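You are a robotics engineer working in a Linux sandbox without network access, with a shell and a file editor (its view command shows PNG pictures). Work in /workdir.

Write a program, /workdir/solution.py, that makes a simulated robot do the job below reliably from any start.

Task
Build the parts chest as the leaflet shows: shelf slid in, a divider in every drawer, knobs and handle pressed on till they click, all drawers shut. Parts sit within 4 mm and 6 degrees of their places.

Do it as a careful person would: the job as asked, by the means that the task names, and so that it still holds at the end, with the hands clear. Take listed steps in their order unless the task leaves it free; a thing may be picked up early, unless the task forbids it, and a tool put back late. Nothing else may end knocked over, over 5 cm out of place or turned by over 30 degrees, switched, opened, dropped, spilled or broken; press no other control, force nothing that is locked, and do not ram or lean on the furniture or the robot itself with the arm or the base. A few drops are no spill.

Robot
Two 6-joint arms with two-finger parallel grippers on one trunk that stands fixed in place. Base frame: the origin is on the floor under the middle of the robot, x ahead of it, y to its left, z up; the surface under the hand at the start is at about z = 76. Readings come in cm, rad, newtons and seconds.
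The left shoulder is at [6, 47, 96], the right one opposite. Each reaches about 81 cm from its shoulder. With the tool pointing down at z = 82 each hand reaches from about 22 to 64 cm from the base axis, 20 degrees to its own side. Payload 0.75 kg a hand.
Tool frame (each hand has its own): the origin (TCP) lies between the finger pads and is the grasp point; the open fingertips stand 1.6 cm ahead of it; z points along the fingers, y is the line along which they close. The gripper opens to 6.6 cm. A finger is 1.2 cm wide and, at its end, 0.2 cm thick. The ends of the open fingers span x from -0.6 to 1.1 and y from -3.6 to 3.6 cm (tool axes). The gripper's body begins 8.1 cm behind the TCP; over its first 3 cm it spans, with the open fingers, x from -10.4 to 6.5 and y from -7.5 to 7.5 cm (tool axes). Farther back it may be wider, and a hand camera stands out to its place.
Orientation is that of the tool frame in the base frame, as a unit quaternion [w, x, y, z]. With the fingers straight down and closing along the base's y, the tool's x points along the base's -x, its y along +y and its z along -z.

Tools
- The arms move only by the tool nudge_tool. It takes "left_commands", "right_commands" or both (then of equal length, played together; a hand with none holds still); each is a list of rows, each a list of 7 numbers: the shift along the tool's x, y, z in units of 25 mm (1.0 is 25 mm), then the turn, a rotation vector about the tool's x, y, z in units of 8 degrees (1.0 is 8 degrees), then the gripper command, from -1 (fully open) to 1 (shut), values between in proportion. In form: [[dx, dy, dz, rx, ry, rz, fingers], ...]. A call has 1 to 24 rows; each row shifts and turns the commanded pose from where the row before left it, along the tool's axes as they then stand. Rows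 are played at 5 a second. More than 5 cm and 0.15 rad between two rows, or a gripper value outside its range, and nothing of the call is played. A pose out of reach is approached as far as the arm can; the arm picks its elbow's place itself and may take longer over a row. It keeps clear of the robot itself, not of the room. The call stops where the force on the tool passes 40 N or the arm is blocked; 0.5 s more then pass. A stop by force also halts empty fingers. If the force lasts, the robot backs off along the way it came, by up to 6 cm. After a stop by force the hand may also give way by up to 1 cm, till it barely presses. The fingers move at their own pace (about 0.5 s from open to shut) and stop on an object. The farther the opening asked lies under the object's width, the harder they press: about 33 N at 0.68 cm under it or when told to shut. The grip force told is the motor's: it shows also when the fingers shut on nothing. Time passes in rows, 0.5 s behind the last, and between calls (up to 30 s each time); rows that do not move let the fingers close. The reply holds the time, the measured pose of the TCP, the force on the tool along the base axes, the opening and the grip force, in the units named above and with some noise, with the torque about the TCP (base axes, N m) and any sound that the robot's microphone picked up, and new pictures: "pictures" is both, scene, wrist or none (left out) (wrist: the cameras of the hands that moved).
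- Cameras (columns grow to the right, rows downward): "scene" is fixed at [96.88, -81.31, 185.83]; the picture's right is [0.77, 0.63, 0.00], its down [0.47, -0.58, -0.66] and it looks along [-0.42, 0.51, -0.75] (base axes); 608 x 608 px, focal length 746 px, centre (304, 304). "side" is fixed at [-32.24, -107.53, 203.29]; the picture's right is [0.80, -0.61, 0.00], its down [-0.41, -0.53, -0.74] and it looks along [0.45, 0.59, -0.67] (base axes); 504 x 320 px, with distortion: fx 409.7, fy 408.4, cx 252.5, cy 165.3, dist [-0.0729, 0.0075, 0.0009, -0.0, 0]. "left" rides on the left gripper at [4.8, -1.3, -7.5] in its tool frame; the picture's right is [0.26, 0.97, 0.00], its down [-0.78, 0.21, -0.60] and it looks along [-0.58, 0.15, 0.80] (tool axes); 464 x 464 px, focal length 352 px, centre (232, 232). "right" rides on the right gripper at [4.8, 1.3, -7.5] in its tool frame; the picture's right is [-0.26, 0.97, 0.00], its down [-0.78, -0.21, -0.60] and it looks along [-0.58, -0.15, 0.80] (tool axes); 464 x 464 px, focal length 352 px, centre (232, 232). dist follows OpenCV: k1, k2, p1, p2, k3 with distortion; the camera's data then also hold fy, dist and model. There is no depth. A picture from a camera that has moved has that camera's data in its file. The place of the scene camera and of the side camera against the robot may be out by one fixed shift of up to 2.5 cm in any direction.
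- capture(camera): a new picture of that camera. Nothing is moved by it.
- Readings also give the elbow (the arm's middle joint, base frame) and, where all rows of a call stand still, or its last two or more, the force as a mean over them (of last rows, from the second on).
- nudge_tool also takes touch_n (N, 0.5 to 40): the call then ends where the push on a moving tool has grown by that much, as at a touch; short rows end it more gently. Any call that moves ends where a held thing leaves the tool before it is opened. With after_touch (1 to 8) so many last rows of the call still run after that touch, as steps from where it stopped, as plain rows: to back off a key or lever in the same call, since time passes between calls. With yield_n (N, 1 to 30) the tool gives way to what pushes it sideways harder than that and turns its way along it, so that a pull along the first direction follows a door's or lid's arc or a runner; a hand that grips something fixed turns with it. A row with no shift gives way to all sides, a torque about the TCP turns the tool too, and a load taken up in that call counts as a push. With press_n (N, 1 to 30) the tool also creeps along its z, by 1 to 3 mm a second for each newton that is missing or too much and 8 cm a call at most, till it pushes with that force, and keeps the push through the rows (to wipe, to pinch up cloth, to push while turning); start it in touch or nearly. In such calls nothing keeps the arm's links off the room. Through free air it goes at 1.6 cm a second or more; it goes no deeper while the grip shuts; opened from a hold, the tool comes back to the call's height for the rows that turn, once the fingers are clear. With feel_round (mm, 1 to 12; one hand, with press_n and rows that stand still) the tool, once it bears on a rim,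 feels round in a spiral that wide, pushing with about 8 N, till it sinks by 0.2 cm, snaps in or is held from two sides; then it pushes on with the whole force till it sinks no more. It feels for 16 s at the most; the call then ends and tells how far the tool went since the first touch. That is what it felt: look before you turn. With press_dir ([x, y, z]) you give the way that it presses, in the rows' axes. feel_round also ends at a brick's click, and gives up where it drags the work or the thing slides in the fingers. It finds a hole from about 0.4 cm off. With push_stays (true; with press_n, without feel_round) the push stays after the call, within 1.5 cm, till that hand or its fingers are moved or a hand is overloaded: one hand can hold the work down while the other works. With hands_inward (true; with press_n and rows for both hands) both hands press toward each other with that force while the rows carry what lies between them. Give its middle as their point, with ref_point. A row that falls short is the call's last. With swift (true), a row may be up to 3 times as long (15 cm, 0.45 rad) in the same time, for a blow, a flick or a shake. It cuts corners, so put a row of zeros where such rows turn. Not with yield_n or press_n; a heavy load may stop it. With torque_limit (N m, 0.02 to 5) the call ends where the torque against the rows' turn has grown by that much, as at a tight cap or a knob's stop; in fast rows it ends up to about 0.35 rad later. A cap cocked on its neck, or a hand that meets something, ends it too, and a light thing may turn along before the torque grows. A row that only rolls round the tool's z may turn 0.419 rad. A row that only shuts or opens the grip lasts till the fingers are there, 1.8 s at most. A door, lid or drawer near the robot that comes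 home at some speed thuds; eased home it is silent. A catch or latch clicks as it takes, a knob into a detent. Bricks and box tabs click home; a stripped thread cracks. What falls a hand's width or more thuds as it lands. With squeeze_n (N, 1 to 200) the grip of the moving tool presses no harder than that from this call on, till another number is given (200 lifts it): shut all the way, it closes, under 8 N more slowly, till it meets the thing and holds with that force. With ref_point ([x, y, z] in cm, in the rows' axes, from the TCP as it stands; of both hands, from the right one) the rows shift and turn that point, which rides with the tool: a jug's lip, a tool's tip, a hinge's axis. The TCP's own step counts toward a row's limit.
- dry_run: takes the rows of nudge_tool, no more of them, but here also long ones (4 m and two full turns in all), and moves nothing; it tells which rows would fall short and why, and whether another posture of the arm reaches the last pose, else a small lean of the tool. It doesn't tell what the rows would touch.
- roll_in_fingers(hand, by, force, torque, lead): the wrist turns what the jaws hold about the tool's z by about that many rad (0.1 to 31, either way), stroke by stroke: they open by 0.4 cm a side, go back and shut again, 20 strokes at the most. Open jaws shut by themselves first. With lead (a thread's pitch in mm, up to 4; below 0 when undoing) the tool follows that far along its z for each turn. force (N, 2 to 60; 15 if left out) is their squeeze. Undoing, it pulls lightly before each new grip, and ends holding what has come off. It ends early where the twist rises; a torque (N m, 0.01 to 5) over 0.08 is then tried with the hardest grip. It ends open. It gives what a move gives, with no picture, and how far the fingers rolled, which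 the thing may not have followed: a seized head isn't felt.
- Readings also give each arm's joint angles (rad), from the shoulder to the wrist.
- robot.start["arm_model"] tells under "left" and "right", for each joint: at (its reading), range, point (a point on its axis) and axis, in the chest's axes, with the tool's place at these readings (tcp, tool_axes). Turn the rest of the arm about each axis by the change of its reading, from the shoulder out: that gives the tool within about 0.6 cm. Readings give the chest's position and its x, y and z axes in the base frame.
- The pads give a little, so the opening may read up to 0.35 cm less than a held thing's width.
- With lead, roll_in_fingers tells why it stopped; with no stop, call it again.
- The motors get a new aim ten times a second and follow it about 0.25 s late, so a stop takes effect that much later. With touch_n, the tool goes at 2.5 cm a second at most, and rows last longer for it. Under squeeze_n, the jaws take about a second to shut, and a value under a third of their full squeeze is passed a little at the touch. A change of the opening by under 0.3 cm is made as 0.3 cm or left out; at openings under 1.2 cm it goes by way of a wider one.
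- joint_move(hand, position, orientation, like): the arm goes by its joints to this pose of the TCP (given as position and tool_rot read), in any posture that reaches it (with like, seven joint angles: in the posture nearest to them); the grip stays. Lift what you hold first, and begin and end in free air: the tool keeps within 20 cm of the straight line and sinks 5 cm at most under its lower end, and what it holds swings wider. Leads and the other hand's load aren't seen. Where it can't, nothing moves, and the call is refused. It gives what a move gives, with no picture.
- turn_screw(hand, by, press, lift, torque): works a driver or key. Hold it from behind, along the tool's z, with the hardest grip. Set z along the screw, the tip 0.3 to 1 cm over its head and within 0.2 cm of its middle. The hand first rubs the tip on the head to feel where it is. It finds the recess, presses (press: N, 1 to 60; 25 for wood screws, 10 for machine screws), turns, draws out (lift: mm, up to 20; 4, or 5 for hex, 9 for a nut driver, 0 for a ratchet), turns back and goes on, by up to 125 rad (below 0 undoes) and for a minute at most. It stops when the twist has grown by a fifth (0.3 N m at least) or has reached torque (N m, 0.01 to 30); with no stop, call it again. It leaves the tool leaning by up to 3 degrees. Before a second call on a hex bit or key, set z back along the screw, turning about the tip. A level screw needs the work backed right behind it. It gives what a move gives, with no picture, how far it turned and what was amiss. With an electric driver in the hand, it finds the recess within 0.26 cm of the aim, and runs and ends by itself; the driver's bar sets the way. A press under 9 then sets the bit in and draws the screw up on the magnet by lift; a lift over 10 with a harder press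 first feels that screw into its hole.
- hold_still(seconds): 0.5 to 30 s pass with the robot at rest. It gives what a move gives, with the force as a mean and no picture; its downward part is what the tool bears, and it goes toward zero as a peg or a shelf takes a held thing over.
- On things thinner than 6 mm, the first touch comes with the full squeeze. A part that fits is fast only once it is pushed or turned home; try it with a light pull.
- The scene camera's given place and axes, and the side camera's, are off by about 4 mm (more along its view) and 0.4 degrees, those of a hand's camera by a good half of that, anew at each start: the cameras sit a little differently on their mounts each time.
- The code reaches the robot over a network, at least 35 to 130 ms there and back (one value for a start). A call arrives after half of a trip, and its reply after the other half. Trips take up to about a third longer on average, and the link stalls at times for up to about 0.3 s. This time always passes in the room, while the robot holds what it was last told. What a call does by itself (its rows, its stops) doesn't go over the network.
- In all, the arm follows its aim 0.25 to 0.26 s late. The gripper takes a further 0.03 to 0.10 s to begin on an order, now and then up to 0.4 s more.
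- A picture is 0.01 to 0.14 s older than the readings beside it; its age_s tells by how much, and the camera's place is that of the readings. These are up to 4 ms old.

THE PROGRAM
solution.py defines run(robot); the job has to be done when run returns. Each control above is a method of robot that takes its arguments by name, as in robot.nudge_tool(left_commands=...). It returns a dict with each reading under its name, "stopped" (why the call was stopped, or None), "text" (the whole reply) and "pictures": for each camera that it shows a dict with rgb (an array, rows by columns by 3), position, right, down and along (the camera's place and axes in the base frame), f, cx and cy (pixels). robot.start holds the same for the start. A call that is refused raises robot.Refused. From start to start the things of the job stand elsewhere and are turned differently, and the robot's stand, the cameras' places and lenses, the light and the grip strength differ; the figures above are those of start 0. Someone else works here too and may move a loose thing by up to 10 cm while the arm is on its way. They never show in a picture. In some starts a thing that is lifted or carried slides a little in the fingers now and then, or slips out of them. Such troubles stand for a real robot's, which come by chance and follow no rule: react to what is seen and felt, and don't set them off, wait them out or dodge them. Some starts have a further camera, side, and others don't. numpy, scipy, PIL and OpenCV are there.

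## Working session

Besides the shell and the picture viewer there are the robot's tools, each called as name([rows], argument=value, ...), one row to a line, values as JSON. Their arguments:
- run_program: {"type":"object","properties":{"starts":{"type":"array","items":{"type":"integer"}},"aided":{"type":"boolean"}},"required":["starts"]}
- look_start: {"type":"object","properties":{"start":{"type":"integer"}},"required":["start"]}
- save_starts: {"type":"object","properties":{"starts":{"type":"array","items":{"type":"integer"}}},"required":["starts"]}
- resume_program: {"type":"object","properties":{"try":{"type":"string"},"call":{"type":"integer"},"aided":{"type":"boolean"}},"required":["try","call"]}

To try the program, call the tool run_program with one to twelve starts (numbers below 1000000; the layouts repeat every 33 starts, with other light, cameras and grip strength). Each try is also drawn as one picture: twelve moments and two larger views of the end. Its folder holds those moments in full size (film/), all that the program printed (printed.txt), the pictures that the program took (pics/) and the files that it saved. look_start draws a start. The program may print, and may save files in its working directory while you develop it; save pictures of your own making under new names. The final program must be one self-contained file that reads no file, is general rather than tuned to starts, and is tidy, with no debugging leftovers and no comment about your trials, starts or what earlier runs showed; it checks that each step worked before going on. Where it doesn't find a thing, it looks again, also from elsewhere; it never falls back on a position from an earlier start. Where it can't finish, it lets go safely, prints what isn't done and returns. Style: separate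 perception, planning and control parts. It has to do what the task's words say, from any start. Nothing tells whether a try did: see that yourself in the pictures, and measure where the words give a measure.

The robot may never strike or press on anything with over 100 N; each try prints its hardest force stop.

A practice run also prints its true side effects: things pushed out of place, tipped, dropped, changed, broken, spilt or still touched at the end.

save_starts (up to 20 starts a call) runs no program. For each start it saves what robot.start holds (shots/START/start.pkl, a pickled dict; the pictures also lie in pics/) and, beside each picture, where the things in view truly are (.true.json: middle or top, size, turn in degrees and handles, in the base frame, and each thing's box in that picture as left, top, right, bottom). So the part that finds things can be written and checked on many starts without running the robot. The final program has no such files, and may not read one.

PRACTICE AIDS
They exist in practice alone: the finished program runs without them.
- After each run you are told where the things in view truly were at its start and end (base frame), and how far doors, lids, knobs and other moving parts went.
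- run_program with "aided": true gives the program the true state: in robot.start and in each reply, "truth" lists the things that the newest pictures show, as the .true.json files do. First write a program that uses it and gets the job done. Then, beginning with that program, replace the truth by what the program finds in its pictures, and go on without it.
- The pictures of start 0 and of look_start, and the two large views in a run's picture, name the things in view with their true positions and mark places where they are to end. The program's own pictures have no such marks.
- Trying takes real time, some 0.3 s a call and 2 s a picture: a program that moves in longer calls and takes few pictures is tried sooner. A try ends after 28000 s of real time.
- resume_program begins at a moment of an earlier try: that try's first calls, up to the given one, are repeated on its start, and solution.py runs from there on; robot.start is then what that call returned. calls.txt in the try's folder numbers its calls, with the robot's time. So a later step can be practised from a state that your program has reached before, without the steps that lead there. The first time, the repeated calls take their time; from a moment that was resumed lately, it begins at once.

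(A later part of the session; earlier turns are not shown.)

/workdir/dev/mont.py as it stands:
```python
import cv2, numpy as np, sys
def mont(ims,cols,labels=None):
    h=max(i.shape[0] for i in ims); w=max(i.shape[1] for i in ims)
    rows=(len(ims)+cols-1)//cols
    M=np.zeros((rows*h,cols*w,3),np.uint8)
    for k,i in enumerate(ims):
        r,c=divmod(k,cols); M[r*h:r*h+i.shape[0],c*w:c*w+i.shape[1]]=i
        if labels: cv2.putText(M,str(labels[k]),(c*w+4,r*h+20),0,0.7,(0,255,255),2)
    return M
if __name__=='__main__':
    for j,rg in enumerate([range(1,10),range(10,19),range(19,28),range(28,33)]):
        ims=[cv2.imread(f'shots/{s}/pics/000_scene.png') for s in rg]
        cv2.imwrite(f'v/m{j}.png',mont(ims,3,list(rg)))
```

View /workdir/v/a.png

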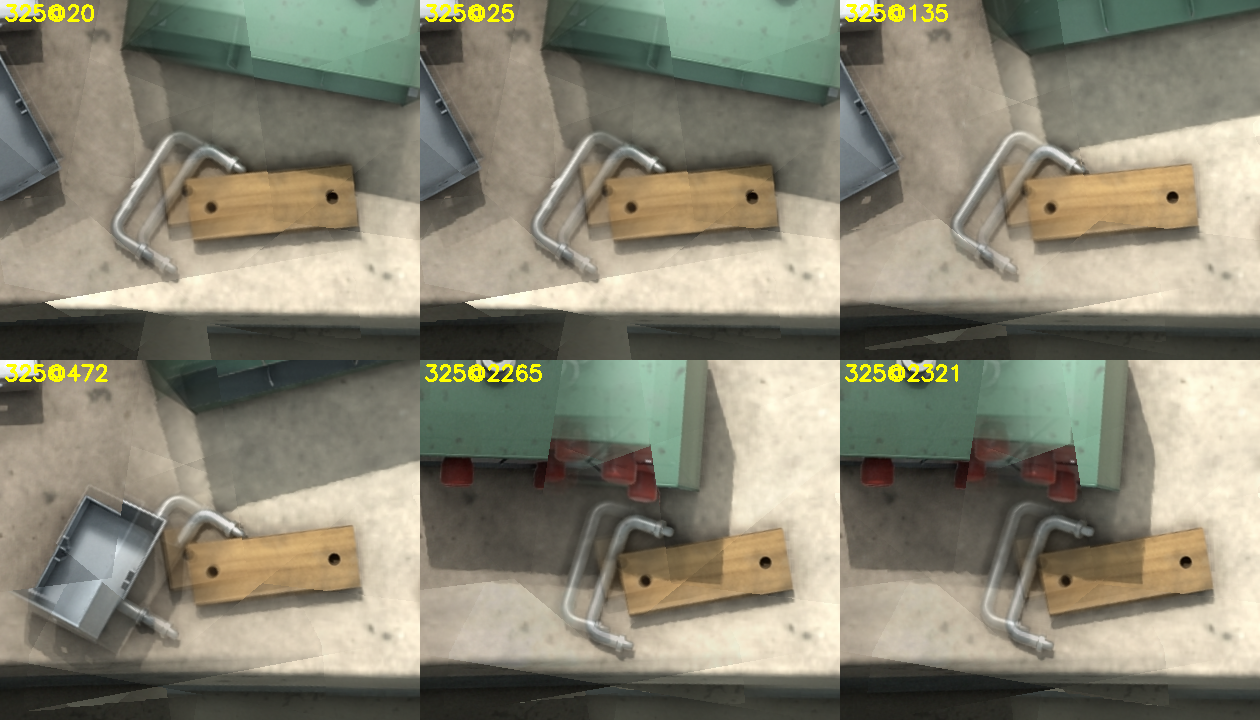

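```bash
cd /workdir/dev; cat src/30* src/20*; cat lib.py
```

```text
# ---------------------------------------------------------------------------
# Perception: pictures and self-calibration
# ---------------------------------------------------------------------------


STUFFS = ("bench", "steel", "wood", "red", "green", "glare")


class View:
    """One picture of a hand's camera; its place and colours follow that arm's calibration."""

    def __init__(self, picture, arm, motors, opening):
        self.rgb = picture["rgb"]
        self.focal = picture["f"]
        self.centre = np.array([picture["cx"], picture["cy"]]) - 0.5
        self.arm, self.motors, self.opening = arm, motors, opening
        self.update()

    def update(self):
        self.tool = self.arm.forward(self.motors + self.arm.offsets)
        self.camera = self.tool @ self.arm.mount

    def tones(self):
        """Lightness, warmth and greenness on a log scale, in which a change counts alike in light and shade."""
        balanced = cv2.transform(self.rgb.astype(np.float32), np.c_[np.diag(1 / self.arm.bench_colour), [16] * 3])
        logs = cv2.log(cv2.GaussianBlur(balanced, (0, 0), 0.7))
        return cv2.transform(logs, np.array([[1 / 3, 1 / 3, 1 / 3], [1.5, 0, -1.5], [-1, 2, -1]]))

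    def stuffs(self):
        """For each stuff, how much each pixel looks like it, from 0 to 255."""
        light, warm, green = cv2.split(cv2.blur(self.tones, (3, 3)))
        leafy = ramp(green, 0.09, 0.17) * ramp(warm, 0.1, -0.05)
        layers = (ramp(np.abs(warm), 0.17, 0.1) * ramp(np.abs(green), 0.07, 0.04) * ramp(light, 3.7, 4.1),
                  ramp(warm, -0.1, -0.3) * (1 - leafy), ramp(warm, 0.2, 0.4) * ramp(green, -0.12, -0.02),
                  ramp(green, -0.15, -0.35), leafy, ramp(cv2.blur(self.rgb, (3, 3)).max(2), 238.0, 250.0))
        return {name: (255 * layer).astype(np.uint8) for name, layer in zip(STUFFS, layers)}

    def clear(self):
        """The pixels that the hand's own fingers leave free."""
        mask = np.ones(self.rgb.shape[:2], np.uint8)
        for side, index in itertools.product((1, -1), range(len(FINGER) - 1)):
            corners = np.vstack([finger_corners(FINGER[index + k], self.opening, side) for k in (0, 1)])
            pixels, depths = self.project(apply(self.tool, corners))
            hull = cv2.convexHull(np.clip(pixels[depths > 0.2], -9000, 9000).astype(np.int32))
            cv2.fillConvexPoly(mask, hull, 0)
        return cv2.erode(mask, np.ones((9, 9), np.uint8), borderValue=0)

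    def sample(self, image, points):
        cells = np.clip(self.project(points)[0] + 0.5, 0, np.array(image.shape[1::-1]) - 1).astype(int)
        return image[cells[..., 1], cells[..., 0]]

    def frames(self, points):
        pixels, depths = self.project(points)
        return (depths > 1) & np.all((pixels > 4) & (pixels < np.array(self.rgb.shape[1::-1]) - 5), axis=-1)

    def shows(self, points):
        return self.frames(points) & (self.sample(self.clear, points) > 0)

    def shows_in_hand(self, points):
        """Which points lie between the fingers with neither finger before them."""
        local, eye = apply(inverse(self.tool), points), self.arm.mount[:3, 3]
        x, y, z = (local + np.linspace(0.01, 0.6, 25)[:, None, None] * (eye - local)).T
        low, high, inner, _ = (np.interp(-z, -FINGER[:, 0], column) for column in FINGER.T[1:])
        blocked = (z < 1.7) & (x > low - 0.1) & (x < high + 0.1) & (np.abs(y) > self.opening / 2 + inner - 0.02)
        between = (np.abs(local[:, 1]) < self.opening / 2 + 0.3) & (np.abs(local[:, 2]) < 5)
        return self.frames(points) & between & ~blocked.any(1)

    def project(self, points):
        """Pixels and depths of points in the base frame."""
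        local = (np.asarray(points, float) - self.camera[:3, 3]) @ self.camera[:3, :3]
        depth = local[..., 2]
        return local[..., :2] / np.maximum(depth, 1e-3)[..., None] * self.focal + self.centre, depth

    def rays(self, pixels):
        flat = (np.asarray(pixels, float) - self.centre) / self.focal
        return flat @ self.camera[:3, :2].T + self.camera[:3, 2]

    def on_level(self, pixels, z):
        rays = self.rays(pixels)
        return self.camera[:3, 3] + rays * ((z - self.camera[2, 3]) / np.minimum(rays[..., 2:], -1e-3))

    def level_homography(self, corner, cell, z):
        """From the cells of a level grid (columns along x, rows along y) to pixels."""
        lens = np.array([[self.focal, 0, self.centre[0]], [0, self.focal, self.centre[1]], [0, 0, 1]])
        origin = np.array([corner[0], corner[1], z]) - self.camera[:3, 3]
        return lens @ self.camera[:3, :3].T @ np.c_[X * cell, Y * cell, origin]


def warp(image, homography, size):
    return cv2.warpPerspective(image, homography, size, flags=cv2.INTER_LINEAR | cv2.WARP_INVERSE_MAP)


def bench_colour(views):
    """The bench's colour in one camera's pictures: the commonest among the bright pixels."""
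    pixels = np.vstack([view.rgb[::6, ::6][view.clear[::6, ::6] > 0] for view in views]).astype(float)
    logs = np.log(pixels[(pixels.mean(1) > 90) & (pixels.max(1) < 250)] + 1)
    logs -= logs.mean(1, keepdims=True)
    colour = np.median(logs, axis=0)
    for _ in range(5):
        colour = logs[np.linalg.norm(logs - colour, axis=1) < 0.05].mean(0)
    return np.exp(colour)


def bench_features(view, cell=0.1, size=520):
    """Pixels, places and descriptors of the specks on the bench, found in a view from straight above."""
    middle = view.on_level(view.centre, TABLE_Z)[:2]
    corner = middle - cell * size / 2
    corner[0] = max(corner[0], 35.0)
    homography = view.level_homography(corner, cell, TABLE_Z)
    grey = cv2.cvtColor(view.rgb, cv2.COLOR_RGB2GRAY)
    top = warp(grey, homography, (size, size))
    mask = cv2.erode((top > 0.4 * np.percentile(grey, 80)).astype(np.uint8), np.ones((9, 9), np.uint8))
    keys, descriptors = cv2.SIFT_create(900, contrastThreshold=0.008).detectAndCompute(top, mask)
    if descriptors is None:
        return np.zeros((0, 2)), np.zeros((0, 2)), np.zeros((0, 128), np.float32)
    cells = np.array([key.pt for key in keys]) - 0.25
    places = corner + cells * cell
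    near = np.linalg.norm(places - view.camera[:2, 3], axis=1) < 1.7 * (view.camera[2, 3] - TABLE_Z)
    return cv2.perspectiveTransform(cells[None], homography)[0][near], places[near], descriptors[near]


def match_features(first, second, reach=7.0):
    """Indices of the features that two views share on one plane."""
    (_, places_a, a), (_, places_b, b) = first, second
    if min(len(a), len(b)) < 12:
        return None
    keep_a = np.flatnonzero(np.all((places_a > places_b.min(0) - 3) & (places_a < places_b.max(0) + 3), 1))
    keep_b = np.flatnonzero(np.all((places_b > places_a.min(0) - 3) & (places_b < places_a.max(0) + 3), 1))
    if min(len(keep_a), len(keep_b)) < 30:
        return None
    pairs = np.array([(keep_a[best.queryIdx], keep_b[best.trainIdx])
                      for best, other in cv2.BFMatcher().knnMatch(a[keep_a], b[keep_b], 2)
                      if best.distance < 0.8 * other.distance], int).reshape(-1, 2)
    pairs = pairs[np.linalg.norm(places_a[pairs[:, 0]] - places_b[pairs[:, 1]], axis=1) < reach]
    if len(pairs) < 10:
        return None
    _, agree = cv2.findHomography(places_a[pairs[:, 0]], places_b[pairs[:, 1]], cv2.RANSAC, 0.2)
    return pairs[agree.ravel() > 0] if agree is not None and agree.sum() >= 10 else None


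def bench_point_slopes(view, pixels):
    """Where pixels meet the bench, how that moves with the arm's calibration, and how far off it is."""
    eye = view.camera[:3, 3]
    points = view.on_level(pixels, TABLE_Z)
    rays = points - eye
    twists = np.zeros((6, 12))
    twists[:, :6] = view.arm.jacobian(view.motors + view.arm.offsets, eye)
    twists[:3, 6:9] = twists[3:, 9:] = view.tool[:3, :3]
    moves = twists[:3].T + cross(twists[3:].T[None], rays[:, None])
    slopes = moves[..., :2] - moves[..., 2:] * (rays[:, :2] / rays[:, 2:])[:, None]
    return points[:, :2], slopes.transpose(0, 2, 1), np.sum(rays ** 2, 1) / -rays[:, 2]


def calibrate(arms, views):
    """Finds both arms' joint offsets and camera mounts so that their views of the bench agree.

    Returns the typical disagreement that is left, in cm, and the number of agreeing points.
    """
    features = [bench_features(view) for view in views]
    links = []
    for i, j in itertools.combinations(range(len(views)), 2):
        pairs = match_features(features[i], features[j])
        if pairs is not None:
            links.append((i, j, features[i][0][pairs[:, 0]], features[j][0][pairs[:, 1]]))
    if not links:
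        return math.inf, 0
    spread = np.tile(np.r_[np.array([1.5, 0.6, 0.8, 3, 3, 4]) * DEG, [0.25] * 3, [0.2 * DEG] * 3], 2)
    values = np.concatenate([arms[side].calibration for side in SIDES])
    for step in range(16):
        normal, pull, gaps = np.diag(spread ** -2.0), -values / spread ** 2, []
        for i, j, pixels_i, pixels_j in links:
            rows, miss, distance = np.zeros((len(pixels_i), 2, 24)), 0.0, 0.0
            for view, pixels, sign in ((views[i], pixels_i, 1), (views[j], pixels_j, -1)):
                points, slopes, far = bench_point_slopes(view, pixels)
                first = 12 * SIDES.index(view.arm.side)
                rows[:, :, first:first + 12] += sign * slopes
                miss, distance = miss + sign * points, distance + far
            gap = np.linalg.norm(miss, axis=1)
            noise = max(0.001, 0.04 * 0.6 ** step) * distance
            weights = np.repeat(1 / (noise ** 2 + gap ** 2) / (1 + len(gap) / 25), 2)
            rows = rows.reshape(-1, 24)
            normal += rows.T @ (rows * weights[:, None])
            pull -= rows.T @ (weights * miss.ravel())
            gaps.append(gap)
        values = values + np.linalg.solve(normal, pull)
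        for index, side in enumerate(SIDES):
            arms[side].set_calibration(values[12 * index:12 * index + 12])
        for view in views:
            view.update()
    gaps = np.concatenate(gaps)
    return float(np.median(gaps)), int(np.sum(gaps < 0.15))
# ---------------------------------------------------------------------------
# Kinematics
# ---------------------------------------------------------------------------

SIDES = ("left", "right")
UPPER_ARM = np.array([5.955, 0.0, 30.0])
FOREARM = 30.0
HAND_LENGTH = 19.98
FULL_OPENING = 6.6
JOINT_LOW = np.array([-3.0, -1.75, 0.36, -2.98, -1.78, -2.98])
JOINT_HIGH = np.array([3.0, 1.19, 3.0, 2.98, 2.14, 2.98])

# Sections of a finger from its tip back: z, least and most x, inner and outer y beyond half the opening
FINGER = np.array([(1.6, -0.1, 0.88, 0.0, 0.12), (-3.3, -1.85, 1.9, 0.5, 2.3), (-4.0, -2.15, 2.6, 0.55, 2.6),
                   (-4.7, -2.5, 2.9, 0.6, 2.8), (-5.7, -2.9, 2.8, 0.6, 2.8), (-7.7, -2.2, 2.2, 0.6, 2.8)])
FINGERTIP = np.array([0.4, 0.0, 1.58])
# Centres of the balls that cover the gripper's rail, cameras, motor and wrist
BALL_RADIUS = 1.5
BALLS = np.array([(x, y, -9.1) for x in (-2.4, 0.8) for y in np.linspace(-6.3, 6.3, 6)]
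                 + [(x, side * y, z) for side in (1, -1) for x, y, z in (
                     (5.3, 1.5, -8.7), (3.2, 1.5, -9.5), (-5.5, 1.8, -10.9), (-8.0, 1.8, -10.9), (-10.6, 1.8, -10.9),
                     (-10.6, 1.8, -13.0), (-2.7, 1.8, -15.5), (0.7, 1.8, -12.5), (0.7, 1.8, -15.5),
                     (-2.3, 2.3, -20.0), (2.3, 2.3, -20.0))])


@functools.lru_cache
def finger_points(opening):
    """Points along the fingers' outer edges."""
    depths = np.array([1.6, 0.7, -0.4, -1.7, -3.3, -4.7, -6.2])
    low, high, _, outer = (np.interp(-depths, -FINGER[:, 0], column) for column in FINGER.T[1:])
    return np.vstack([np.c_[x, side * (opening / 2 + outer), depths] for x in (low, high) for side in (1, -1)])


def finger_corners(section, opening, side):
    z, low, high, inner, outer = section
    return np.array([(x, side * (opening / 2 + y), z) for x in (low, high) for y in (inner, outer)])


class Arm:
    """One arm's chain, what calibration finds about it, and how often each grip has failed with it."""

    def __init__(self, side, start):
        self.side = side
        self.sign = 1.0 if side == "left" else -1.0
        shoulder = np.array(start["arm_model"][side]["point"][1], float)
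        self.shoulder = np.round(shoulder + start["chest position"], 1)
        self.joint_signs = np.array([-self.sign, 1, 1, -self.sign, 1, -self.sign])
        along = unit([-0.577, 0.1527 * self.sign, 0.8024])
        right = unit(np.cross(along, Z) * self.sign) * self.sign
        self.nominal_mount = pose((4.77, -1.26 * self.sign, -7.505),
                                  np.c_[right, np.cross(along, right), along])
        self.set_calibration(np.zeros(12))
        self.bench_colour = np.ones(3)
        self.setbacks = collections.Counter()

    def set_calibration(self, values):
        self.calibration = np.array(values, float)
        self.offsets = self.calibration[:6]
        self.mount = nudged(self.nominal_mount, self.calibration[6:])

    def chain(self, q):
        """The tool's pose, the joints' axes and a point on each axis."""
        base = rot_z(q[0])
        elbow = self.shoulder + base @ rot_y(q[1]) @ UPPER_ARM
        forearm = base @ rot_y(q[1] + q[2])
        wrist = elbow + forearm[:, 2] * FOREARM
        rolled = forearm @ rot_z(q[3])
        hand = rolled @ rot_y(q[4])
        axes = np.array([Z, base[:, 1], base[:, 1], forearm[:, 2], rolled[:, 1], hand[:, 2]])
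        points = np.array([self.shoulder, self.shoulder, elbow, wrist, wrist, wrist])
        return pose(wrist + hand[:, 2] * HAND_LENGTH, hand @ rot_z(q[5])), axes, points

    def forward(self, q):
        return self.chain(q)[0]

    def jacobian(self, q, point=None):
        tool, axes, points = self.chain(q)
        point = tool[:3, 3] if point is None else point
        return np.vstack([cross(axes, point - points).T, axes.T])

    def solve(self, tools):
        """Joint angles, with the wrist bent downward, for any array of poses; NaN where out of reach."""
        wrist = tools[..., :3, 3] - HAND_LENGTH * tools[..., :3, 2] - self.shoulder
        radius, height = np.hypot(wrist[..., 0], wrist[..., 1]), wrist[..., 2]
        upper, crank = math.hypot(UPPER_ARM[0], UPPER_ARM[2]), math.atan2(UPPER_ARM[0], UPPER_ARM[2])
        cosine = (radius ** 2 + height ** 2 - upper ** 2 - FOREARM ** 2) / (2 * upper * FOREARM)
        bend = np.arccos(np.where(np.abs(cosine) <= 1, cosine, np.nan))
        swing = np.arctan2(wrist[..., 1], wrist[..., 0])
        slope = np.arctan2(radius, height) - np.arctan2(FOREARM * np.sin(bend), upper + FOREARM * cosine) + bend
        outward = np.cos(swing)[..., None] * tools[..., 0, :3] + np.sin(swing)[..., None] * tools[..., 1, :3]
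        across = np.cos(swing)[..., None] * tools[..., 1, :3] - np.sin(swing)[..., None] * tools[..., 0, :3]
        along = np.sin(slope)[..., None] * outward + np.cos(slope)[..., None] * tools[..., 2, :3]
        below = np.cos(slope) * outward[..., 2] - np.sin(slope) * tools[..., 2, 2]
        return np.stack([swing, slope - bend - crank, bend + crank, np.arctan2(across[..., 2], below),
                         np.arccos(np.clip(along[..., 2], -1, 1)), np.arctan2(along[..., 1], -along[..., 0])], -1)

    def room(self, q):
        """How far the joint that is nearest to a limit is from it."""
        motors = q - self.offsets
        return np.nan_to_num(np.minimum(motors - JOINT_LOW, JOINT_HIGH - motors).min(-1), nan=-1)

    def strain(self, tools):
        """How awkward poses are: 0 when easy, some units near the limits and infinite beyond them."""
        q = self.solve(tools)
        room = self.room(q)
        awkward = (3 * ramp(room, 0.45, 0.08) + 6 * ramp(q[..., 2], 0.7, 0.44) + 3 * ramp(q[..., 4], 0.6, 0.2) ** 2
                   + 2 * ramp(np.abs(q[..., 3]), 1.0, 2.0))
        return np.where((room > 0.08) & (q[..., 4] > 0.2) & (np.abs(q[..., 3]) < 2.0), awkward, np.inf)

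    def glides(self, tools):
        """Whether the joints can follow a chain of poses without a jump."""
        q = self.solve(tools)
        return np.all(self.room(q[1:]) > 0.02) and np.all(np.abs(np.diff(q, axis=0)) < 0.5) and np.all(q[1:, 4] > 0.1)

    def headroom(self, tools, radius=59.6):
        """How far each pose can be raised before it is too far from the shoulder."""
        wrist = tools[..., :3, 3] - HAND_LENGTH * tools[..., :3, 2] - self.shoulder
        return np.sqrt(np.maximum(radius ** 2 - wrist[..., 0] ** 2 - wrist[..., 1] ** 2, 0)) - wrist[..., 2]

    def within_reach(self, tool, radius=59.2):
        """The pose, drawn level toward the shoulder if it is too far from it."""
        wrist = tool[:3, 3] - HAND_LENGTH * tool[:3, 2] - self.shoulder
        excess = math.hypot(wrist[0], wrist[1]) - math.sqrt(max(radius ** 2 - wrist[2] ** 2, 0))
        return shifted(tool, -max(excess, 0) * unit(wrist * (1, 1, 0)))

    def motor_angles(self, reply):
        """The joint readings, sharpened with the finer readings of the tool and the elbow."""
        q = np.array(reply[self.side + "_joint angles"], float)[[0, 1, 3, 4, 5, 6]] * self.joint_signs
        tool, axes, points = self.chain(q)
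        told = pose(reply[self.side + "_position"], quaternion_matrix(reply[self.side + "_tool_rot"]))
        elbow = np.zeros((3, 6))
        elbow[:, :2] = cross(axes[:2], points[2] - points[:2]).T
        rows = np.vstack([self.jacobian(q), elbow, np.eye(6)])
        misses = np.r_[difference(tool, told), reply[self.side + "_elbow"] - points[2], np.zeros(6)]
        weights = 1 / np.repeat([0.01, 0.001, 0.02, 0.0006, 0.0006], 3)
        return q + np.linalg.lstsq(rows * weights[:, None], misses * weights, rcond=None)[0]
import os
os.environ.setdefault('OPENBLAS_NUM_THREADS','1')
import glob,pickle,time,sys,json
for _f in sorted(glob.glob('/workdir/dev/src/*.py')): exec(compile(open(_f).read(),_f,'exec'))
from mont import mont
np.set_printoptions(precision=2,suppress=True,linewidth=200)
def start_of(s): return pickle.load(open(f'/workdir/shots/{s%33}/start.pkl','rb'))
def log_views(d,arms):
    V=[]
    for l in pickle.load(open(d+'/log.pkl','rb')):
        c=l['side']; rep=l['rep']
        if c in rep['pictures']: V.append(View(rep['pictures'][c],arms[c],arms[c].motor_angles(rep),rep[c+'_opening']))
    return V
class Lazy(View):
    def __init__(s,d,e,arms):
        s.d,s.at,s.call=d,e['at'],e['call']; s.focal=e['f']; s.centre=np.array([231.5,231.5]); s.arm,s.motors,s.opening=arms[e['side']],e['motors'],e['opening']; s.update()
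    def rgb(s):
        f=open(s.d+'/shots.bin','rb'); f.seek(s.at[0]); return cv2.imdecode(np.frombuffer(f.read(s.at[1]),np.uint8),1)
def load_run(d):
    D=pickle.load(open(d+'/dump.pkl','rb')); s=int(d.rstrip('/').split('start')[-1])
    arms={k:Arm(k,start_of(s)) for k in SIDES}
    for k in arms: arms[k].set_calibration(D['cal'][k])
    V={}
    for tag,L in D['saved'].items():
        V[tag]=[]
        for e in L:
            if 'at' in e:
                V[tag].append(Lazy(d,e,arms)); continue
            rgb=cv2.imdecode(e['png'],1); pic=dict(rgb=rgb,f=e['f'],cx=rgb.shape[1]/2,cy=rgb.shape[0]/2)
            if e['side']: v=View(pic,arms[e['side']],e['motors'],e['opening'])
            else:
                C=e['camera']; v=View(dict(pic,right=C[:3,0],down=C[:3,1],along=C[:3,2],position=C[:3,3]))
            v.call=e['call']; V[tag].append(v)
    for k,a in arms.items():
        if 'white' in D: a.bench_colour=D['white'][k]
        elif 'tour' in V: a.bench_colour=bench_colour([v for v in V['tour'] if v.arm is a])
    return D,arms,V
def bgr(v,scale=1,gamma=1):
    im=(255*(v.rgb[...,::-1]/255.)**gamma).astype(np.uint8)
    return cv2.resize(im,None,fx=scale,fy=scale,interpolation=cv2.INTER_CUBIC) if scale!=1 else im.copy()
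def flip(im): return cv2.rotate(im,cv2.ROTATE_180)
def rect(v,o,u,w,ur,wr,ppc=60,gamma=1,grid=True,gain=1):
    """picture of the plane o+a*u+b*w; a to the right, b upward"""
    o,u,w=map(lambda a:np.array(a,float),(o,u,w))
    a=np.arange(ur[0],ur[1],1/ppc); b=np.arange(wr[1],wr[0],-1/ppc)
    P=o+a[None,:,None]*u+b[:,None,None]*w
    px,_=v.project(P)
    im=cv2.remap(np.clip(bgr(v,1,gamma)*float(gain),0,255).astype(np.uint8),px[...,0].astype(np.float32),px[...,1].astype(np.float32),cv2.INTER_CUBIC)
    if grid:
        for x in np.arange(np.ceil(ur[0]),ur[1]):
            for y in np.arange(np.ceil(wr[0]),wr[1]):
                c=(int(round((x-ur[0])*ppc)),int(round((wr[1]-y)*ppc)))
                cv2.drawMarker(im,c,(255,255,0) if x and y else (0,0,255),cv2.MARKER_CROSS,7,1)
    return im
def draw(v,placed,scale=2,gamma=.8,im=None,mask=False,others=()):
    im=bgr(v,scale,gamma) if im is None else im
    if mask:
        for c in cv2.findContours(cv2.resize(v.clear,None,fx=scale,fy=scale,interpolation=0),cv2.RETR_LIST,cv2.CHAIN_APPROX_SIMPLE)[0]: cv2.polylines(im,[c],True,(255,0,255),1)
    for sh,F in placed:
        P,S=seen_pieces(sh,F,v,Solids([(sh,F)]*sh.opaque+list(others)))
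        for a,b in zip(v.project(P-S*.3)[0],v.project(P+S*.3)[0]):
            cv2.line(im,tuple(((a+.5)*scale*16-8).astype(int).tolist()),tuple(((b+.5)*scale*16-8).astype(int).tolist()),(0,255,255),1,cv2.LINE_AA,4)
    return im
def desc(F): return np.r_[F[:3,3],yaw_of(F)/DEG,np.degrees(np.arccos(np.clip(F[2,2],-1,1)))]
def crop(v,p,half=8,size=280,placed=(),gamma=.9,others=()):
    """crop around 3D point p, about +-half cm"""
    c,d=v.project(np.array(p,float)); r=half*v.focal/d; k=size/(2*r)
    M=np.array([[k,0,size/2-k*c[0]],[0,k,size/2-k*c[1]]])
    im=cv2.warpAffine(bgr(v,1,gamma),M,(size,size),flags=cv2.INTER_CUBIC)
    for sh,F in placed:
        P,S=seen_pieces(sh,F,v,Solids([(sh,F)]*sh.opaque+list(others)))
        for a,b in zip(v.project(P-S*.25)[0],v.project(P+S*.25)[0]):
            cv2.line(im,tuple(((a*k+M[:,2])*16).astype(int).tolist()),tuple(((b*k+M[:,2])*16).astype(int).tolist()),(0,255,255),1,cv2.LINE_AA,4)
    return flip(im)
SHAPES={s.name:s for s in list(globals().values()) if isinstance(s,Shape)}
def things_of(d): return [(SHAPES[n],F) for n,F in pickle.load(open(d+'/things.pkl','rb'))]
def yaw_of(frame): return math.atan2(frame[1, 0], frame[0, 0])
def wrap(angle): return (angle + math.pi) % (2 * math.pi) - math.pi
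def dd(A,B):
    d=difference(np.eye(4),inverse(A)@B); return np.r_[d[:3],d[3:]/DEG].round(2)
log=shot=keep=report=extras=true_offset=lambda *a:None
def where():
    import traceback
    return '>'.join(f.name for f in traceback.extract_tb(sys.exc_info()[2])[1:])
```

```bash
cd /workdir/dev; grep -n "calibrat" src/*; grep -h "calibration\|sag" /workdir/runs/033_*/log.txt | cut -c1-150 | head -60
```

```text
src/20_kinematics.py:40:    """One arm's chain, what calibration finds about it, and how often each grip has failed with it."""
src/20_kinematics.py:52:        self.set_calibration(np.zeros(12))
src/20_kinematics.py:56:    def set_calibration(self, values):
src/20_kinematics.py:57:        self.calibration = np.array(values, float)
src/20_kinematics.py:58:        self.offsets = self.calibration[:6]
src/20_kinematics.py:59:        self.mount = nudged(self.nominal_mount, self.calibration[6:])
src/30_views.py:2:# Perception: pictures and self-calibration
src/30_views.py:10:    """One picture of a hand's camera; its place and colours follow that arm's calibration."""
src/30_views.py:145:    """Where pixels meet the bench, how that moves with the arm's calibration, and how far off it is."""
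src/30_views.py:157:def calibrate(arms, views):
src/30_views.py:171:    values = np.concatenate([arms[side].calibration for side in SIDES])
src/30_views.py:190:            arms[side].set_calibration(values[12 * index:12 * index + 12])
src/70_skills.py:107:            gap, count = calibrate({hand.side: hand.arm for hand in self.hands}, views)
src/70_skills.py:108:            log("calibration", gap, count)
[20] calibration 0.04050238061141113 2427
[22] sag [  4   0  -1 -11   0   7] [-4 -8  6 12 -4 -5]
[90] sag [-3 -8  5 -4  2 -4] [-2 -2  7  4  4  1]
[110] sag [-1 11  0  0  9  1] [-10 -10   9  11   1  -9]
[140] sag [ 0  4  2  3  6 -3] [  1  23 -28  -8  22   7]
[159] sag [ -1   3   5 -11   1   0] [-3 -5 -6  7 10 -3]
[180] sag [-3 14 -5 -2  7 -8] [-3 -5 -6  7 10 -3]
[212] sag [-2  1 -2  1 13  3] [  0   7  -3 -14  11  12]
[232] sag [-2  7  9 -6  3  2] [ -3 -13   9   5   5  -2]
[250] sag [-1  7 -8  2 14 -1] [ -3 -13   9   5   5  -2]
[287] sag [-2  3  1  4  1 -8] [ 0 12 -6 -5 12  3]
[306] sag [ 1  8  8 -3  1  3] [ -1 -10   2  10   8  -1]
[325] sag [-1  6  1 -1  0 -7] [ -1 -10   2  10   8  -1]
[359] sag [-3  1  1 -5  4  1] [  3  13 -11  -6  13   7]
[382] sag [ -1   1  11 -25   0  13] [-3 -7  1  8  6 -6]
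[400] sag [-3  7 -6  0  8 -8] [-3 -7  1  8  6 -6]
[440] sag [ -3   2   5   5   5 -11] [ 0  8 -6 -4 10  3]
[459] sag [  0   6  13 -16   0   8] [ -4 -14   2   6   7  -4]
[478] sag [ -4   2  -1   9  10 -14] [ -4 -14   2   6   7  -4]
[527] sag [ 1 -2  3  3  1 -4] [ 0  5  1 -4  8  3]
[539] sag [  5 -10  12  -9   1   5] [  1  -7   3  26   0 -20]
[629] sag [ -1   9  14 -13   1  14] [-6 -5 -2 10  9 -8]
[657] sag [ 3 -6  3 -7  4  3] [-12  -9   5  14   0 -11]
[675] sag [ 3 -6  3 -7  4  3] [  4  -2   3  23   3 -17]
[721] sag [  1  10  20 -13   2  12] [ -6 -12   0  15   9 -11]
[742] sag [  6  -7  16 -10   5  12] [ 0  2 15 21 -5 -6]
[757] sag [  6  -7  16 -10   5  12] [  4  -3   3  26   4 -22]
[834] sag [  2  16  18 -11   1  12] [ -7 -15  12  11  -3 -10]
[858] sag [ 2  5 14 -7  2  7] [  3   9  18  29  -5 -20]
[874] sag [ 2  5 14 -7  2  7] [ 6 -3  8 22  1 -9]
[926] sag [ -4  -5   6 -10  -2  -1] [ -2 -15   1  12   1  -5]
[943] sag [-1  1 12 -9  0 -1] [ -2 -15   1  12   1  -5]
[961] sag [-1  8  4  0  4 -3] [ -2 -15   1  12   1  -5]
[976] sag [ 1 -8  4 -4  6 -2] [ 5 -6  8  7  0  0]
[1048] sag [ -3  -2  -3 -14   2   8] [  0 -12  11  11  -1  -4]
[1067] sag [-2  6  9 -2 -1 -1] [  0 -12  11  11  -1  -4]
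[1086] sag [ 3 -7 10 -5 -1  5] [ 2  7  6 29 -2 -9]
[1105] sag [ 3 -7 10 -5 -1  5] [11 -4  7  4  6 10]
[1152] sag [  2  19  24 -14  -1  12] [ 0 -9  9 11  2 -3]
[1174] sag [-5  0 10 -7  8  6] [ -4 -15  15  12  -5  -6]
[1212] sag [-4  1  4 -7  6  3] [ -1 -15  18  11  -4   0]
[1254] sag [-3  1  2 -6 11  0] [ -1 -15  18  11  -4   0]
[1296] sag [ -2   1   2 -15   7   6] [ -1 -15  18  11  -4   0]
[1343] sag [ -4   0   0 -10  14   9] [ -5 -13  17  12  -4  -3]
[1423] sag [-1 -1 10 -7  5 -5] [ -5 -13  17  12  -4  -3]
[1467] sag [ -4   0   4 -11  11  -1] [ -5 -13  17  12  -4  -3]
[20] calibration 0.055554726785177234 3025
[22] sag [  5  -5   0 -13   4   5] [-3 -1  1 11 -3 -4]
[43] sag [  5  -5   0 -13   4   5] [  2   8  -2  24  -7 -15]
[63] sag [  5  -5   0 -13   4   5] [ 1  2 -3  5 -3 -2]
[81] sag [  5  -5   0 -13   4   5] [ 1  5 -2  3  0 -2]
[106] sag [  5  -5   0 -13   4   5] [ 1 18 -5  1  6  2]
[182] sag [  8 -10  12 -11  -6  11] [ -6  21 -20   2   9 -10]
[198] sag [  8 -10  12 -11  -6  11] [ 3  7 -5  4  8 -1]
[220] sag [  8 -10  12 -11  -6  11] [ 1 11 -9 -4  9 -1]
[255] sag [ 4  1  4 -4 -1  7] [  0  25 -23   1  15  -3]
[274] sag [ -5  12   7 -20   4  15] [-1  9 -9  4  2  1]
[293] sag [  1  20 -21  -7   9  12] [-1  9 -9  4  2  1]
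[333] sag [-1  4  3 -3 -1  3] [  0  21 -17   1   7   0]
[355] sag [ -2   2   2 -23  -3   9] [-2  2  0 10 -1  2]
```

```bash
cd /workdir/dev; cat src/70*; cat t_cal3.py | head -40
```

```text
# ---------------------------------------------------------------------------
# Control: looking for things, taking them and putting them down
# ---------------------------------------------------------------------------

# TCP x, distance to the hand's own side, z; then yaw, pitch and lean toward the middle, in degrees
TOUR = [((36, 3, 101), (5, 0, 0)), ((44, 8, 101), (55, 5, 0)), ((50, 12, 98), (-70, -10, 22)),
        ((50, 12, 102), (35, 14, 0)), ((33, 18, 102), (10, -16, 0)), ((51, 22, 103), (25, 0, 0)),
        ((45, 30, 94), (120, -12, -25)), ((33, 33, 102), (10, -18, 0)), ((43, 42, 103), (15, 10, 0)),
        ((42, 60, 99), (85, -8, -12)), ((35, 54, 102), (0, -10, 6)), ((43, 40, 95), (-80, -5, 12))]
PARKED = ((30, 38, 104), (15, 0, 0))
MOST_SLIDES = {DRAWER: 1.3, SHELF: 0.85}


class Moved(Failure):
    """A thing is found to stand otherwise than the plan supposed."""


def stop_pose(hand, stop):
    (x, y, z), (yaw, pitch, lean) = stop
    sign = hand.arm.sign
    return pose((x, sign * y, z), tool_axes(-sign * yaw * DEG, pitch * DEG, -sign * lean * DEG))


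class Worker:
    """The robot with what it knows of the bench."""

    def __init__(self, rig):
        self.rig, self.world = rig, World()
        self.right, self.left = self.hands = rig.hands["right"], rig.hands["left"]

    @property
    def held(self):
        return [hand.held for hand in self.hands if hand.held]

    @property
    def free_hands(self):
        return [hand for hand in self.hands if not hand.held]

    @property
    def free_arms(self):
        return [hand.arm for hand in self.free_hands]

    def other(self, hand):
        return self.left if hand is self.right else self.right

    def relief(self, *without):
        return Relief(self.world, *self.held, *without)

    def go(self, hand, goal, opening=None, **options):
        """Moves a hand through free air, clear of the things and of the other hand, and opens it on the way."""
        rising, crossing, landing = plan_path(hand.arm, self.relief(), self.other(hand).body, hand.tool, goal,
                                              [hand.opening] + [opening] * bool(opening), hand.held, hand.hold)
        hand.refuge = None
        if rising:
            hand.follow(rising)
        if opening:
            hand.set_opening(opening)
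        if landing:
            hand.follow(crossing)
            hand.steer(crossing[-1][-1], 0.3, 1, turn=2 * DEG)
        reply = hand.follow(landing or crossing, **options)
        hand.refuge = goal
        return reply

    def park(self, hand):
        if distance(hand.tool, stop_pose(hand, PARKED)) > 5:
            self.go(hand, stop_pose(hand, PARKED))

    def travel(self, hand, goal, opening=None, **options):
        if not self.other(hand).held:
            with contextlib.suppress(NoWay):
                self.park(self.other(hand))
        return self.go(hand, goal, opening, **options)

    def travel_and_look(self, hand, goal, opening=None):
        return self.rig.views(self.travel(hand, goal, opening, rest=1, pictures="wrist"))[0]

    def tour(self):
        """Pictures of the bench from high above it, taken by the hands that are free."""
        views = []
        for hand in self.free_hands:
            hand.set_opening(FULL_OPENING)
            hand.refuge = None
        for stops in zip(TOUR, TOUR[6:] + TOUR[:6]):
            paths = {hand: [swing(hand.arm, hand.tool, stop_pose(hand, stop))]
                     for hand, stop in zip(self.hands, stops) if not hand.held}
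            views += self.rig.views(self.rig.follow(paths, rest=2, pictures="wrist"))
        keep("tour", views)
        return views

    def peeks(self, places):
        """Pictures of some places on the bench from low down, from each hand that can get them."""
        views, sights = [], np.c_[places, np.full(len(places), TABLE_Z + KNOB_RADIUS)]
        for hand in self.free_hands:
            with contextlib.suppress(NoWay):
                parked = body_balls(self.other(hand).arm, stop_pose(self.other(hand), PARKED), FULL_OPENING)
                goal = plan_watch(hand.arm, self.relief(), Solids(self.world.placed()),
                                  [self.other(hand).body if self.other(hand).held else parked], sights, [-Z])
                views.append(self.travel_and_look(hand, goal))
        keep("peek", views)
        return views

    def survey(self):
        """Takes stock of the bench; where parts are lacking it looks again from elsewhere."""
        world, views = self.world, self.tour()
        if world.edge is None:
            gap, count = calibrate({hand.side: hand.arm for hand in self.hands}, views)
            log("calibration", gap, count)
            if gap > 0.25 or count < 100:
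                raise Failure("the hands' pictures of the bench do not agree")
            for hand in self.hands:
                hand.arm.bench_colour = bench_colour([view for view in views if view.arm is hand.arm])
        take_stock(world, views, self.held)
        places = [thing.frame[None, :2, 3] for thing in world.lost] + [world.blind[::20]] * bool(len(world.blind))
        more = [view for spot in places for view in self.peeks(spot)]
        if more:
            take_stock(world, views + more, self.held)
        for hand in self.free_hands:
            self.park(hand)

    def blockers(self, view, *without):
        """What may hide things in a picture, but for the fingers of the hand that took it."""
        return ([entry for entry in self.world.placed(*without) if entry[0] in (CASE, DRAWER, SHELF, DIVIDER, KNOB)]
                + [(hand_shape(round(hand.opening, 1)), hand.tool) for hand in self.hands if hand.arm is not view.arm])

    def measure(self, thing, view):
        """The frame of a thing on the bench as one camera sees it; what is known of its place follows."""
        frame = fit_standing(thing, view, self.blockers(view, thing))
        if frame is None:
            self.world.lose(thing)
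            raise Failure(f"the {thing.shape.name} is not where it was")
        thing.frame = frame if thing.askew or thing.shape is SHELF else along_bench(thing.frame, frame)
        return frame

    def measure_hold(self, hand, view):
        """Finds the thing between the fingers anew, and tells whether it shows there.

        The case only swivels, and rights itself as it is set down.
        """
        thing = hand.held
        if thing.shape is CASE:
            return True
        frame = fit_held(thing, view.tool @ hand.hold, view, self.blockers(view, thing))
        if frame is not None:
            thing.frame, hand.hold = frame, inverse(view.tool) @ frame
        return frame is not None

    def check_hold(self, hand, view):
        """A drawer or a shelf that has slid to the very fingertips has to be put down and taken again."""
        shape, seen = hand.held.shape, self.measure_hold(hand, view)
        if shape in MOST_SLIDES and not (seen and distance(inverse(hand.hold), hand.grip.pose) < MOST_SLIDES[shape]):
            raise Failure(f"the {shape.name} has slid in the fingers")

    def close_on(self, hand, thing, grip):
        hand.grip, planned = grip, thing.frame
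        over, up = clearing_height(thing, grip), planned[:3, 2] if grip in WALL_GRIPS else Z
        view = self.travel_and_look(hand, hovering(planned @ grip.approach, over + 1.7, up), grip.opening)
        for last in (False, True):
            seen = self.measure(thing, view)
            change = difference(planned, seen)
            if np.linalg.norm(change[:3]) > 1.2 or np.linalg.norm(change[3:]) > 12 * DEG:
                hand.move(hand.refuge)
                hand.grip = None
                raise Moved(f"the {thing.shape.name} has moved")
            goal = seen @ grip.approach
            hand.steer(hovering(goal, over, up), 0.15, 3)
            view = None if last else hand.look()
        hand.steer(goal, 0.15, 3, step=1.0)
        log("at grip", dd(goal, hand.tool))
        hand.open_to(0)
        log("closed", hand.opening)
        if not hand.feels_thing():
            raise Failure(f"the fingers missed the {thing.shape.name}")
        off = difference(inverse(hand.tool) @ seen, inverse(grip.approach))
        hand.held, hand.hold = thing, nudged(inverse(grip.pose), -off * (1, 0, 1, 0, 1, 0))

    def take(self, hand, thing, grip):
        log("TAKE", thing.shape.name, hand.side, grip.tips, grip.yaw, grip.pitch, grip.lean, desc(thing.frame))
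        self.close_on(hand, thing, grip)
        for part in thing.parts(SHELF) + thing.parts(DRAWER):
            part.home, part.shaken = False, (part.shaken or part.home) and not thing.parts(DRAWER)
        for offset in ways_out(self.world, thing):
            hand.bear([shifted(hand.tool, offset)], 1.0)
        before, after = (apply(frame, thing.underside)[:, 2].min() for frame in (thing.frame, hand.tool @ hand.hold))
        hand.refuge = hand.origin = hand.arm.within_reach(shifted(hand.tool, Z * (1.9 + max(0.0, before - after))))
        hand.steer(hand.origin, 0.4, 3, step=1.0, turn=2.5 * DEG)
        self.check_hold(hand, hand.look())

    def put(self, hand, frame):
        thing = hand.held
        log("PUT", thing.shape.name, desc(frame))
        above = hand.arm.within_reach(shifted(setting_down(frame[None], hand.hold, hand.grip.opening)[0], Z * 1.6))
        try:
            self.measure_hold(hand, self.travel_and_look(hand, above))
        except NoWay:
            self.world.shunned.append(frame)
            raise
        goal = setting_down(frame[None], hand.hold, hand.grip.opening)[0]
        hand.move(shifted(goal, Z * 0.4), 1.0)
        hand.bear([shifted(goal, -Z * (0.5 if thing.shape is CASE else 0.1))], 0.5)
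        thing.frame = along_bench(frame, hand.tool @ hand.hold)
        hand.refuge = hand.arm.within_reach(hovering(hand.tool, clearing_height(thing, hand.grip) + 1.7))
        hand.release()
        self.measure(thing, hand.move_and_look(hand.refuge))

    def put_down(self, hand, worth=None):
        for _ in range(5):
            spot = plan_put(hand.arm, self.world, hand.held, hand.hold, hand.grip.opening, worth)
            with contextlib.suppress(NoWay):
                return self.put(hand, spot)
        raise NoWay(f"no clear path to put down the {hand.held.shape.name}")

    def carry(self, thing, arm, grip, spot):
        self.take(self.rig.hands[arm.side], thing, grip)
        self.put(self.rig.hands[arm.side], spot)
        thing.setbacks = min(thing.setbacks, 1)

    def make_room(self, thing, plan, *spared):
        """Moves a neighbour that hinders a plan for a thing."""
        others = [other for other in self.world.things if movable(other) and other not in (thing, *spared, *self.held)]
        other, worth = plan_room(self.free_arms, self.world, thing, others, plan)
        log("MAKE ROOM for", thing.shape.name, other.shape.name)
        self.shift(other, worth, thing, *spared)

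    def make_room_at(self, thing, worth):
        """Moves a neighbour for whose sake nothing can be done with a thing where it stands."""
        def plan(world):
            if worth(Relief(world, thing), thing.frame[None])[0] == np.inf:
                raise NoWay(f"no room at the {thing.shape.name}")
        self.make_room(thing, plan)

    def open_up(self, thing, worth):
        """If nothing can be done with a thing where it stands, moves a neighbour or, failing that, the thing."""
        for _ in range(4):
            if worth(self.relief(thing), thing.frame[None])[0] < np.inf:
                return
            try:
                self.make_room_at(thing, worth)
            except NoWay:
                self.shift(thing, worth)

    def shift(self, thing, worth, *spared):
        """Moves a thing, in as many moves as that takes, to a place where worth is low."""
        def plan(world):
            return plan_move(self.free_arms, world, thing, worth)

        for _ in range(12):
            try:
                move = plan(self.world)
            except NoWay:
                if len(spared) > 1:
                    raise
                self.make_room(thing, plan, *spared)
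                continue
            if move is None:
                return
            clearing = thing.shape is CASE and plan_clearing(self.free_arms, self.world, thing, move[2])
            if clearing:
                log("MAKE WAY", clearing[0].shape.name)
                self.shift(*clearing, thing)
                continue
            with contextlib.suppress(Moved):
                self.carry(thing, *move)
        raise Failure(f"the {thing.shape.name} does not get where it is needed")

    def best_way(self, thing, ways):
        """The hand and the grip of the best of the ways (arm, grip, cost of going on) to take a thing."""
        costs = way_costs(ways, self.relief(thing), thing.frame[None])[0]
        if costs.min() == np.inf:
            raise NoWay(f"no way to take the {thing.shape.name}")
        arm, grip, _ = ways[costs.argmin()]
        return self.rig.hands[arm.side], grip

    def fetch(self, thing, ways):
        """Takes a thing in one of the ways, after moving it if need be; returns the hand."""
        if not ways:
            raise NoWay(f"no way to fit the {thing.shape.name}")
        for _ in range(3):
            self.shift(thing, functools.partial(readiness, ways))
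            hand, grip = self.best_way(thing, ways)
            with contextlib.suppress(Moved):
                self.take(hand, thing, grip)
                return hand
        raise Failure(f"the {thing.shape.name} keeps moving")

    def press(self, hands, way, point, forces, twist=0.0):
        """Pushes harder and harder until it clicks, and tells if it did. A second hand backs the work.

        If that does not do it, a twist under the load may free a pin that binds.
        """
        clicks = self.rig.clicks

        def push(force):
            reply = self.rig.play({hand: hand.rows_to_push(sign * force * way, point)
                                   for hand, sign in zip(hands, (1, -1))})
            log("PUSH", force, hands[0].tool[:3, 3], reply.get(hands[0].side + "_wrist_force"), extras(reply))
            return reply["stopped"]

        for force in forces:
            if push(force) or self.rig.clicks > clicks:
                break
        else:
            if twist:
                self.rig.play({hand: hand.rows_to_twist(twist * way, point) if hand is hands[0] else []
                               for hand in hands})
                log("PUSH twist", self.rig.clicks > clicks)
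        push(0)
        return self.rig.clicks > clicks

    def back_out(self, hand):
        """Brings a hand into free air after a failure; if it has no thing any more, that is lost."""
        if hand.grip:
            hand.arm.setbacks[hand.grip] += 1
            if hand.held and not hand.feels_thing():
                hand.held.frame = hand.tool @ hand.hold
                self.world.lose(hand.held)
            if hand.held not in self.world.things:
                hand.release()
        hand.push = np.zeros(6)
        with contextlib.suppress(Failure):
            hand.move(hand.arm.within_reach(shifted(hand.tool, 2 * Z)) if hand.refuge is None else hand.refuge)

    def regroup(self):
        """Frees the hands and looks the bench over. A divider would not stand, so it stays in the hand."""
        for hand in self.hands:
            self.back_out(hand)
        for hand in self.hands:
            if hand.held and hand.held.shape is DIVIDER:
                self.travel(hand, hand.arm.within_reach(shifted(hand.origin, 2.5 * Z)))
            elif hand.held:
                self.put_down(hand)
        for hand in self.free_hands:
            self.withdraw(hand)
        self.survey()

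    def withdraw(self, hand):
        """Parks a hand, by way of a place straight above if no path is found."""
        try:
            self.park(hand)
        except NoWay:
            hand.move(hand.arm.within_reach(shifted(hand.tool, 6 * Z)))
            self.park(hand)

    def let_go(self):
        """Puts down whatever the hands hold and takes them out of the way."""
        for hand in self.hands:
            with contextlib.suppress(*MISHAPS):
                self.back_out(hand)
                if hand.held:
                    self.put_down(hand)
            with contextlib.suppress(*MISHAPS):
                if hand.held:
                    lowering = straight(hand.tool, shifted(hand.tool, -12 * Z), 0.5)
                    self.rig.play({hand: hand.rows_along([lowering])}, touch_n=6)
                    hand.release()
                self.withdraw(hand)
from lib import *
from t_cal2 import links_of
def system(views,links):
    N=len(views); T=np.zeros((N,6)); cams=[v.camera.copy() for v in views]
    for it in range(5):
        H=np.zeros((6*N,6*N)); g=np.zeros(6*N); gaps=[]
        for i,j,a,b in links:
            R=[];P=[];far=0
            for k,pix in ((i,a),(j,b)):
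                v=views[k]; eye=v.camera[:3,3]; p=v.on_level(pix,76); rays=p-eye; tw=np.eye(6)
                mv=tw[:3].T+cross(tw[3:].T[None],rays[:,None]); sl=mv[...,:2]-mv[...,2:]*(rays[:,:2]/rays[:,2:])[:,None]
                R.append(sl.transpose(0,2,1)); P.append(p[:,:2]); far=far+np.sum(rays**2,1)/-rays[:,2]
            miss=P[0]-P[1]; gap=np.linalg.norm(miss,axis=1); w=np.repeat(1/((.0004*far)**2+gap**2)/(1+len(gap)/50),2)
            rows=np.concatenate([R[0],-R[1]],2).reshape(-1,12); ix=np.r_[6*i:6*i+6,6*j:6*j+6]
            H[np.ix_(ix,ix)]+=rows.T@(rows*w[:,None]); g[ix]-=rows.T@(w*miss.ravel()); gaps.append(gap)
        pr=np.tile([.3**-2]*3+[.01**-2]*3,N)
        T=T+np.linalg.solve(H+np.diag(pr),g-pr*T.ravel()).reshape(N,6)
        for v,c,t in zip(views,cams,T): v.camera=nudged(c,t)
    print('free gap',np.median(np.concatenate(gaps)).round(4),'rms pose',T.std(0)*np.r_[10,10,10,57,57,57])
    for v,c in zip(views,cams): v.camera=c
    return H,T.ravel()
def torque(v):
    q=v.motors; tool,ax,pt=v.arm.chain(q); M=[(.8,(pt[1]+pt[2])/2,1),(.75,pt[2]*.45+pt[3]*.55,2),(.9,apply(tool,(-.8,0,-12)),5)]
    return np.array([sum(np.dot(np.cross(c-pt[j],-Z*m*9.81),ax[j])/100 for m,c,last in M if last>=j) for j in range(6)])
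def columns(views,kind):
    cols=[];sd=[]
    for s in SIDES:
        def add(f,sig): cols.append(np.concatenate([f(v) if v.arm.side==s else np.zeros(6) for v in views])); sd.append(sig)
        J=lambda v:v.arm.jacobian(v.motors+v.arm.offsets,v.camera[:3,3])
        for j in range(6):
            if kind=='base':
                add(lambda v:J(v)[:,j],.05); add(lambda v:np.kron(np.eye(2),v.tool[:3,:3])[:,j],.25 if j<3 else .005)
            if kind=='gain': add(lambda v:J(v)[:,j]*v.motors[j],.01)
            if kind=='sin':
                add(lambda v:J(v)[:,j]*np.sin(v.motors[j]),.01); add(lambda v:J(v)[:,j]*np.cos(v.motors[j]),.01)
            if kind=='flex': add(lambda v:J(v)[:,j]*torque(v)[j],.01)
            if kind=='play': add(lambda v:J(v)[:,j]*np.tanh(torque(v)[j]/.05),.01)
            if kind=='dir': add(lambda v:J(v)[:,j]*v.dirn[j],.01)
            if kind=='mount': add(lambda v:np.eye(6)[j] if j<3 else np.r_[np.cross(np.eye(3)[j-3],v.camera[:3,3]-v.arm.shoulder),np.eye(3)[j-3]],.5 if j<3 else .01)
            if kind=='links' and j>0:
```

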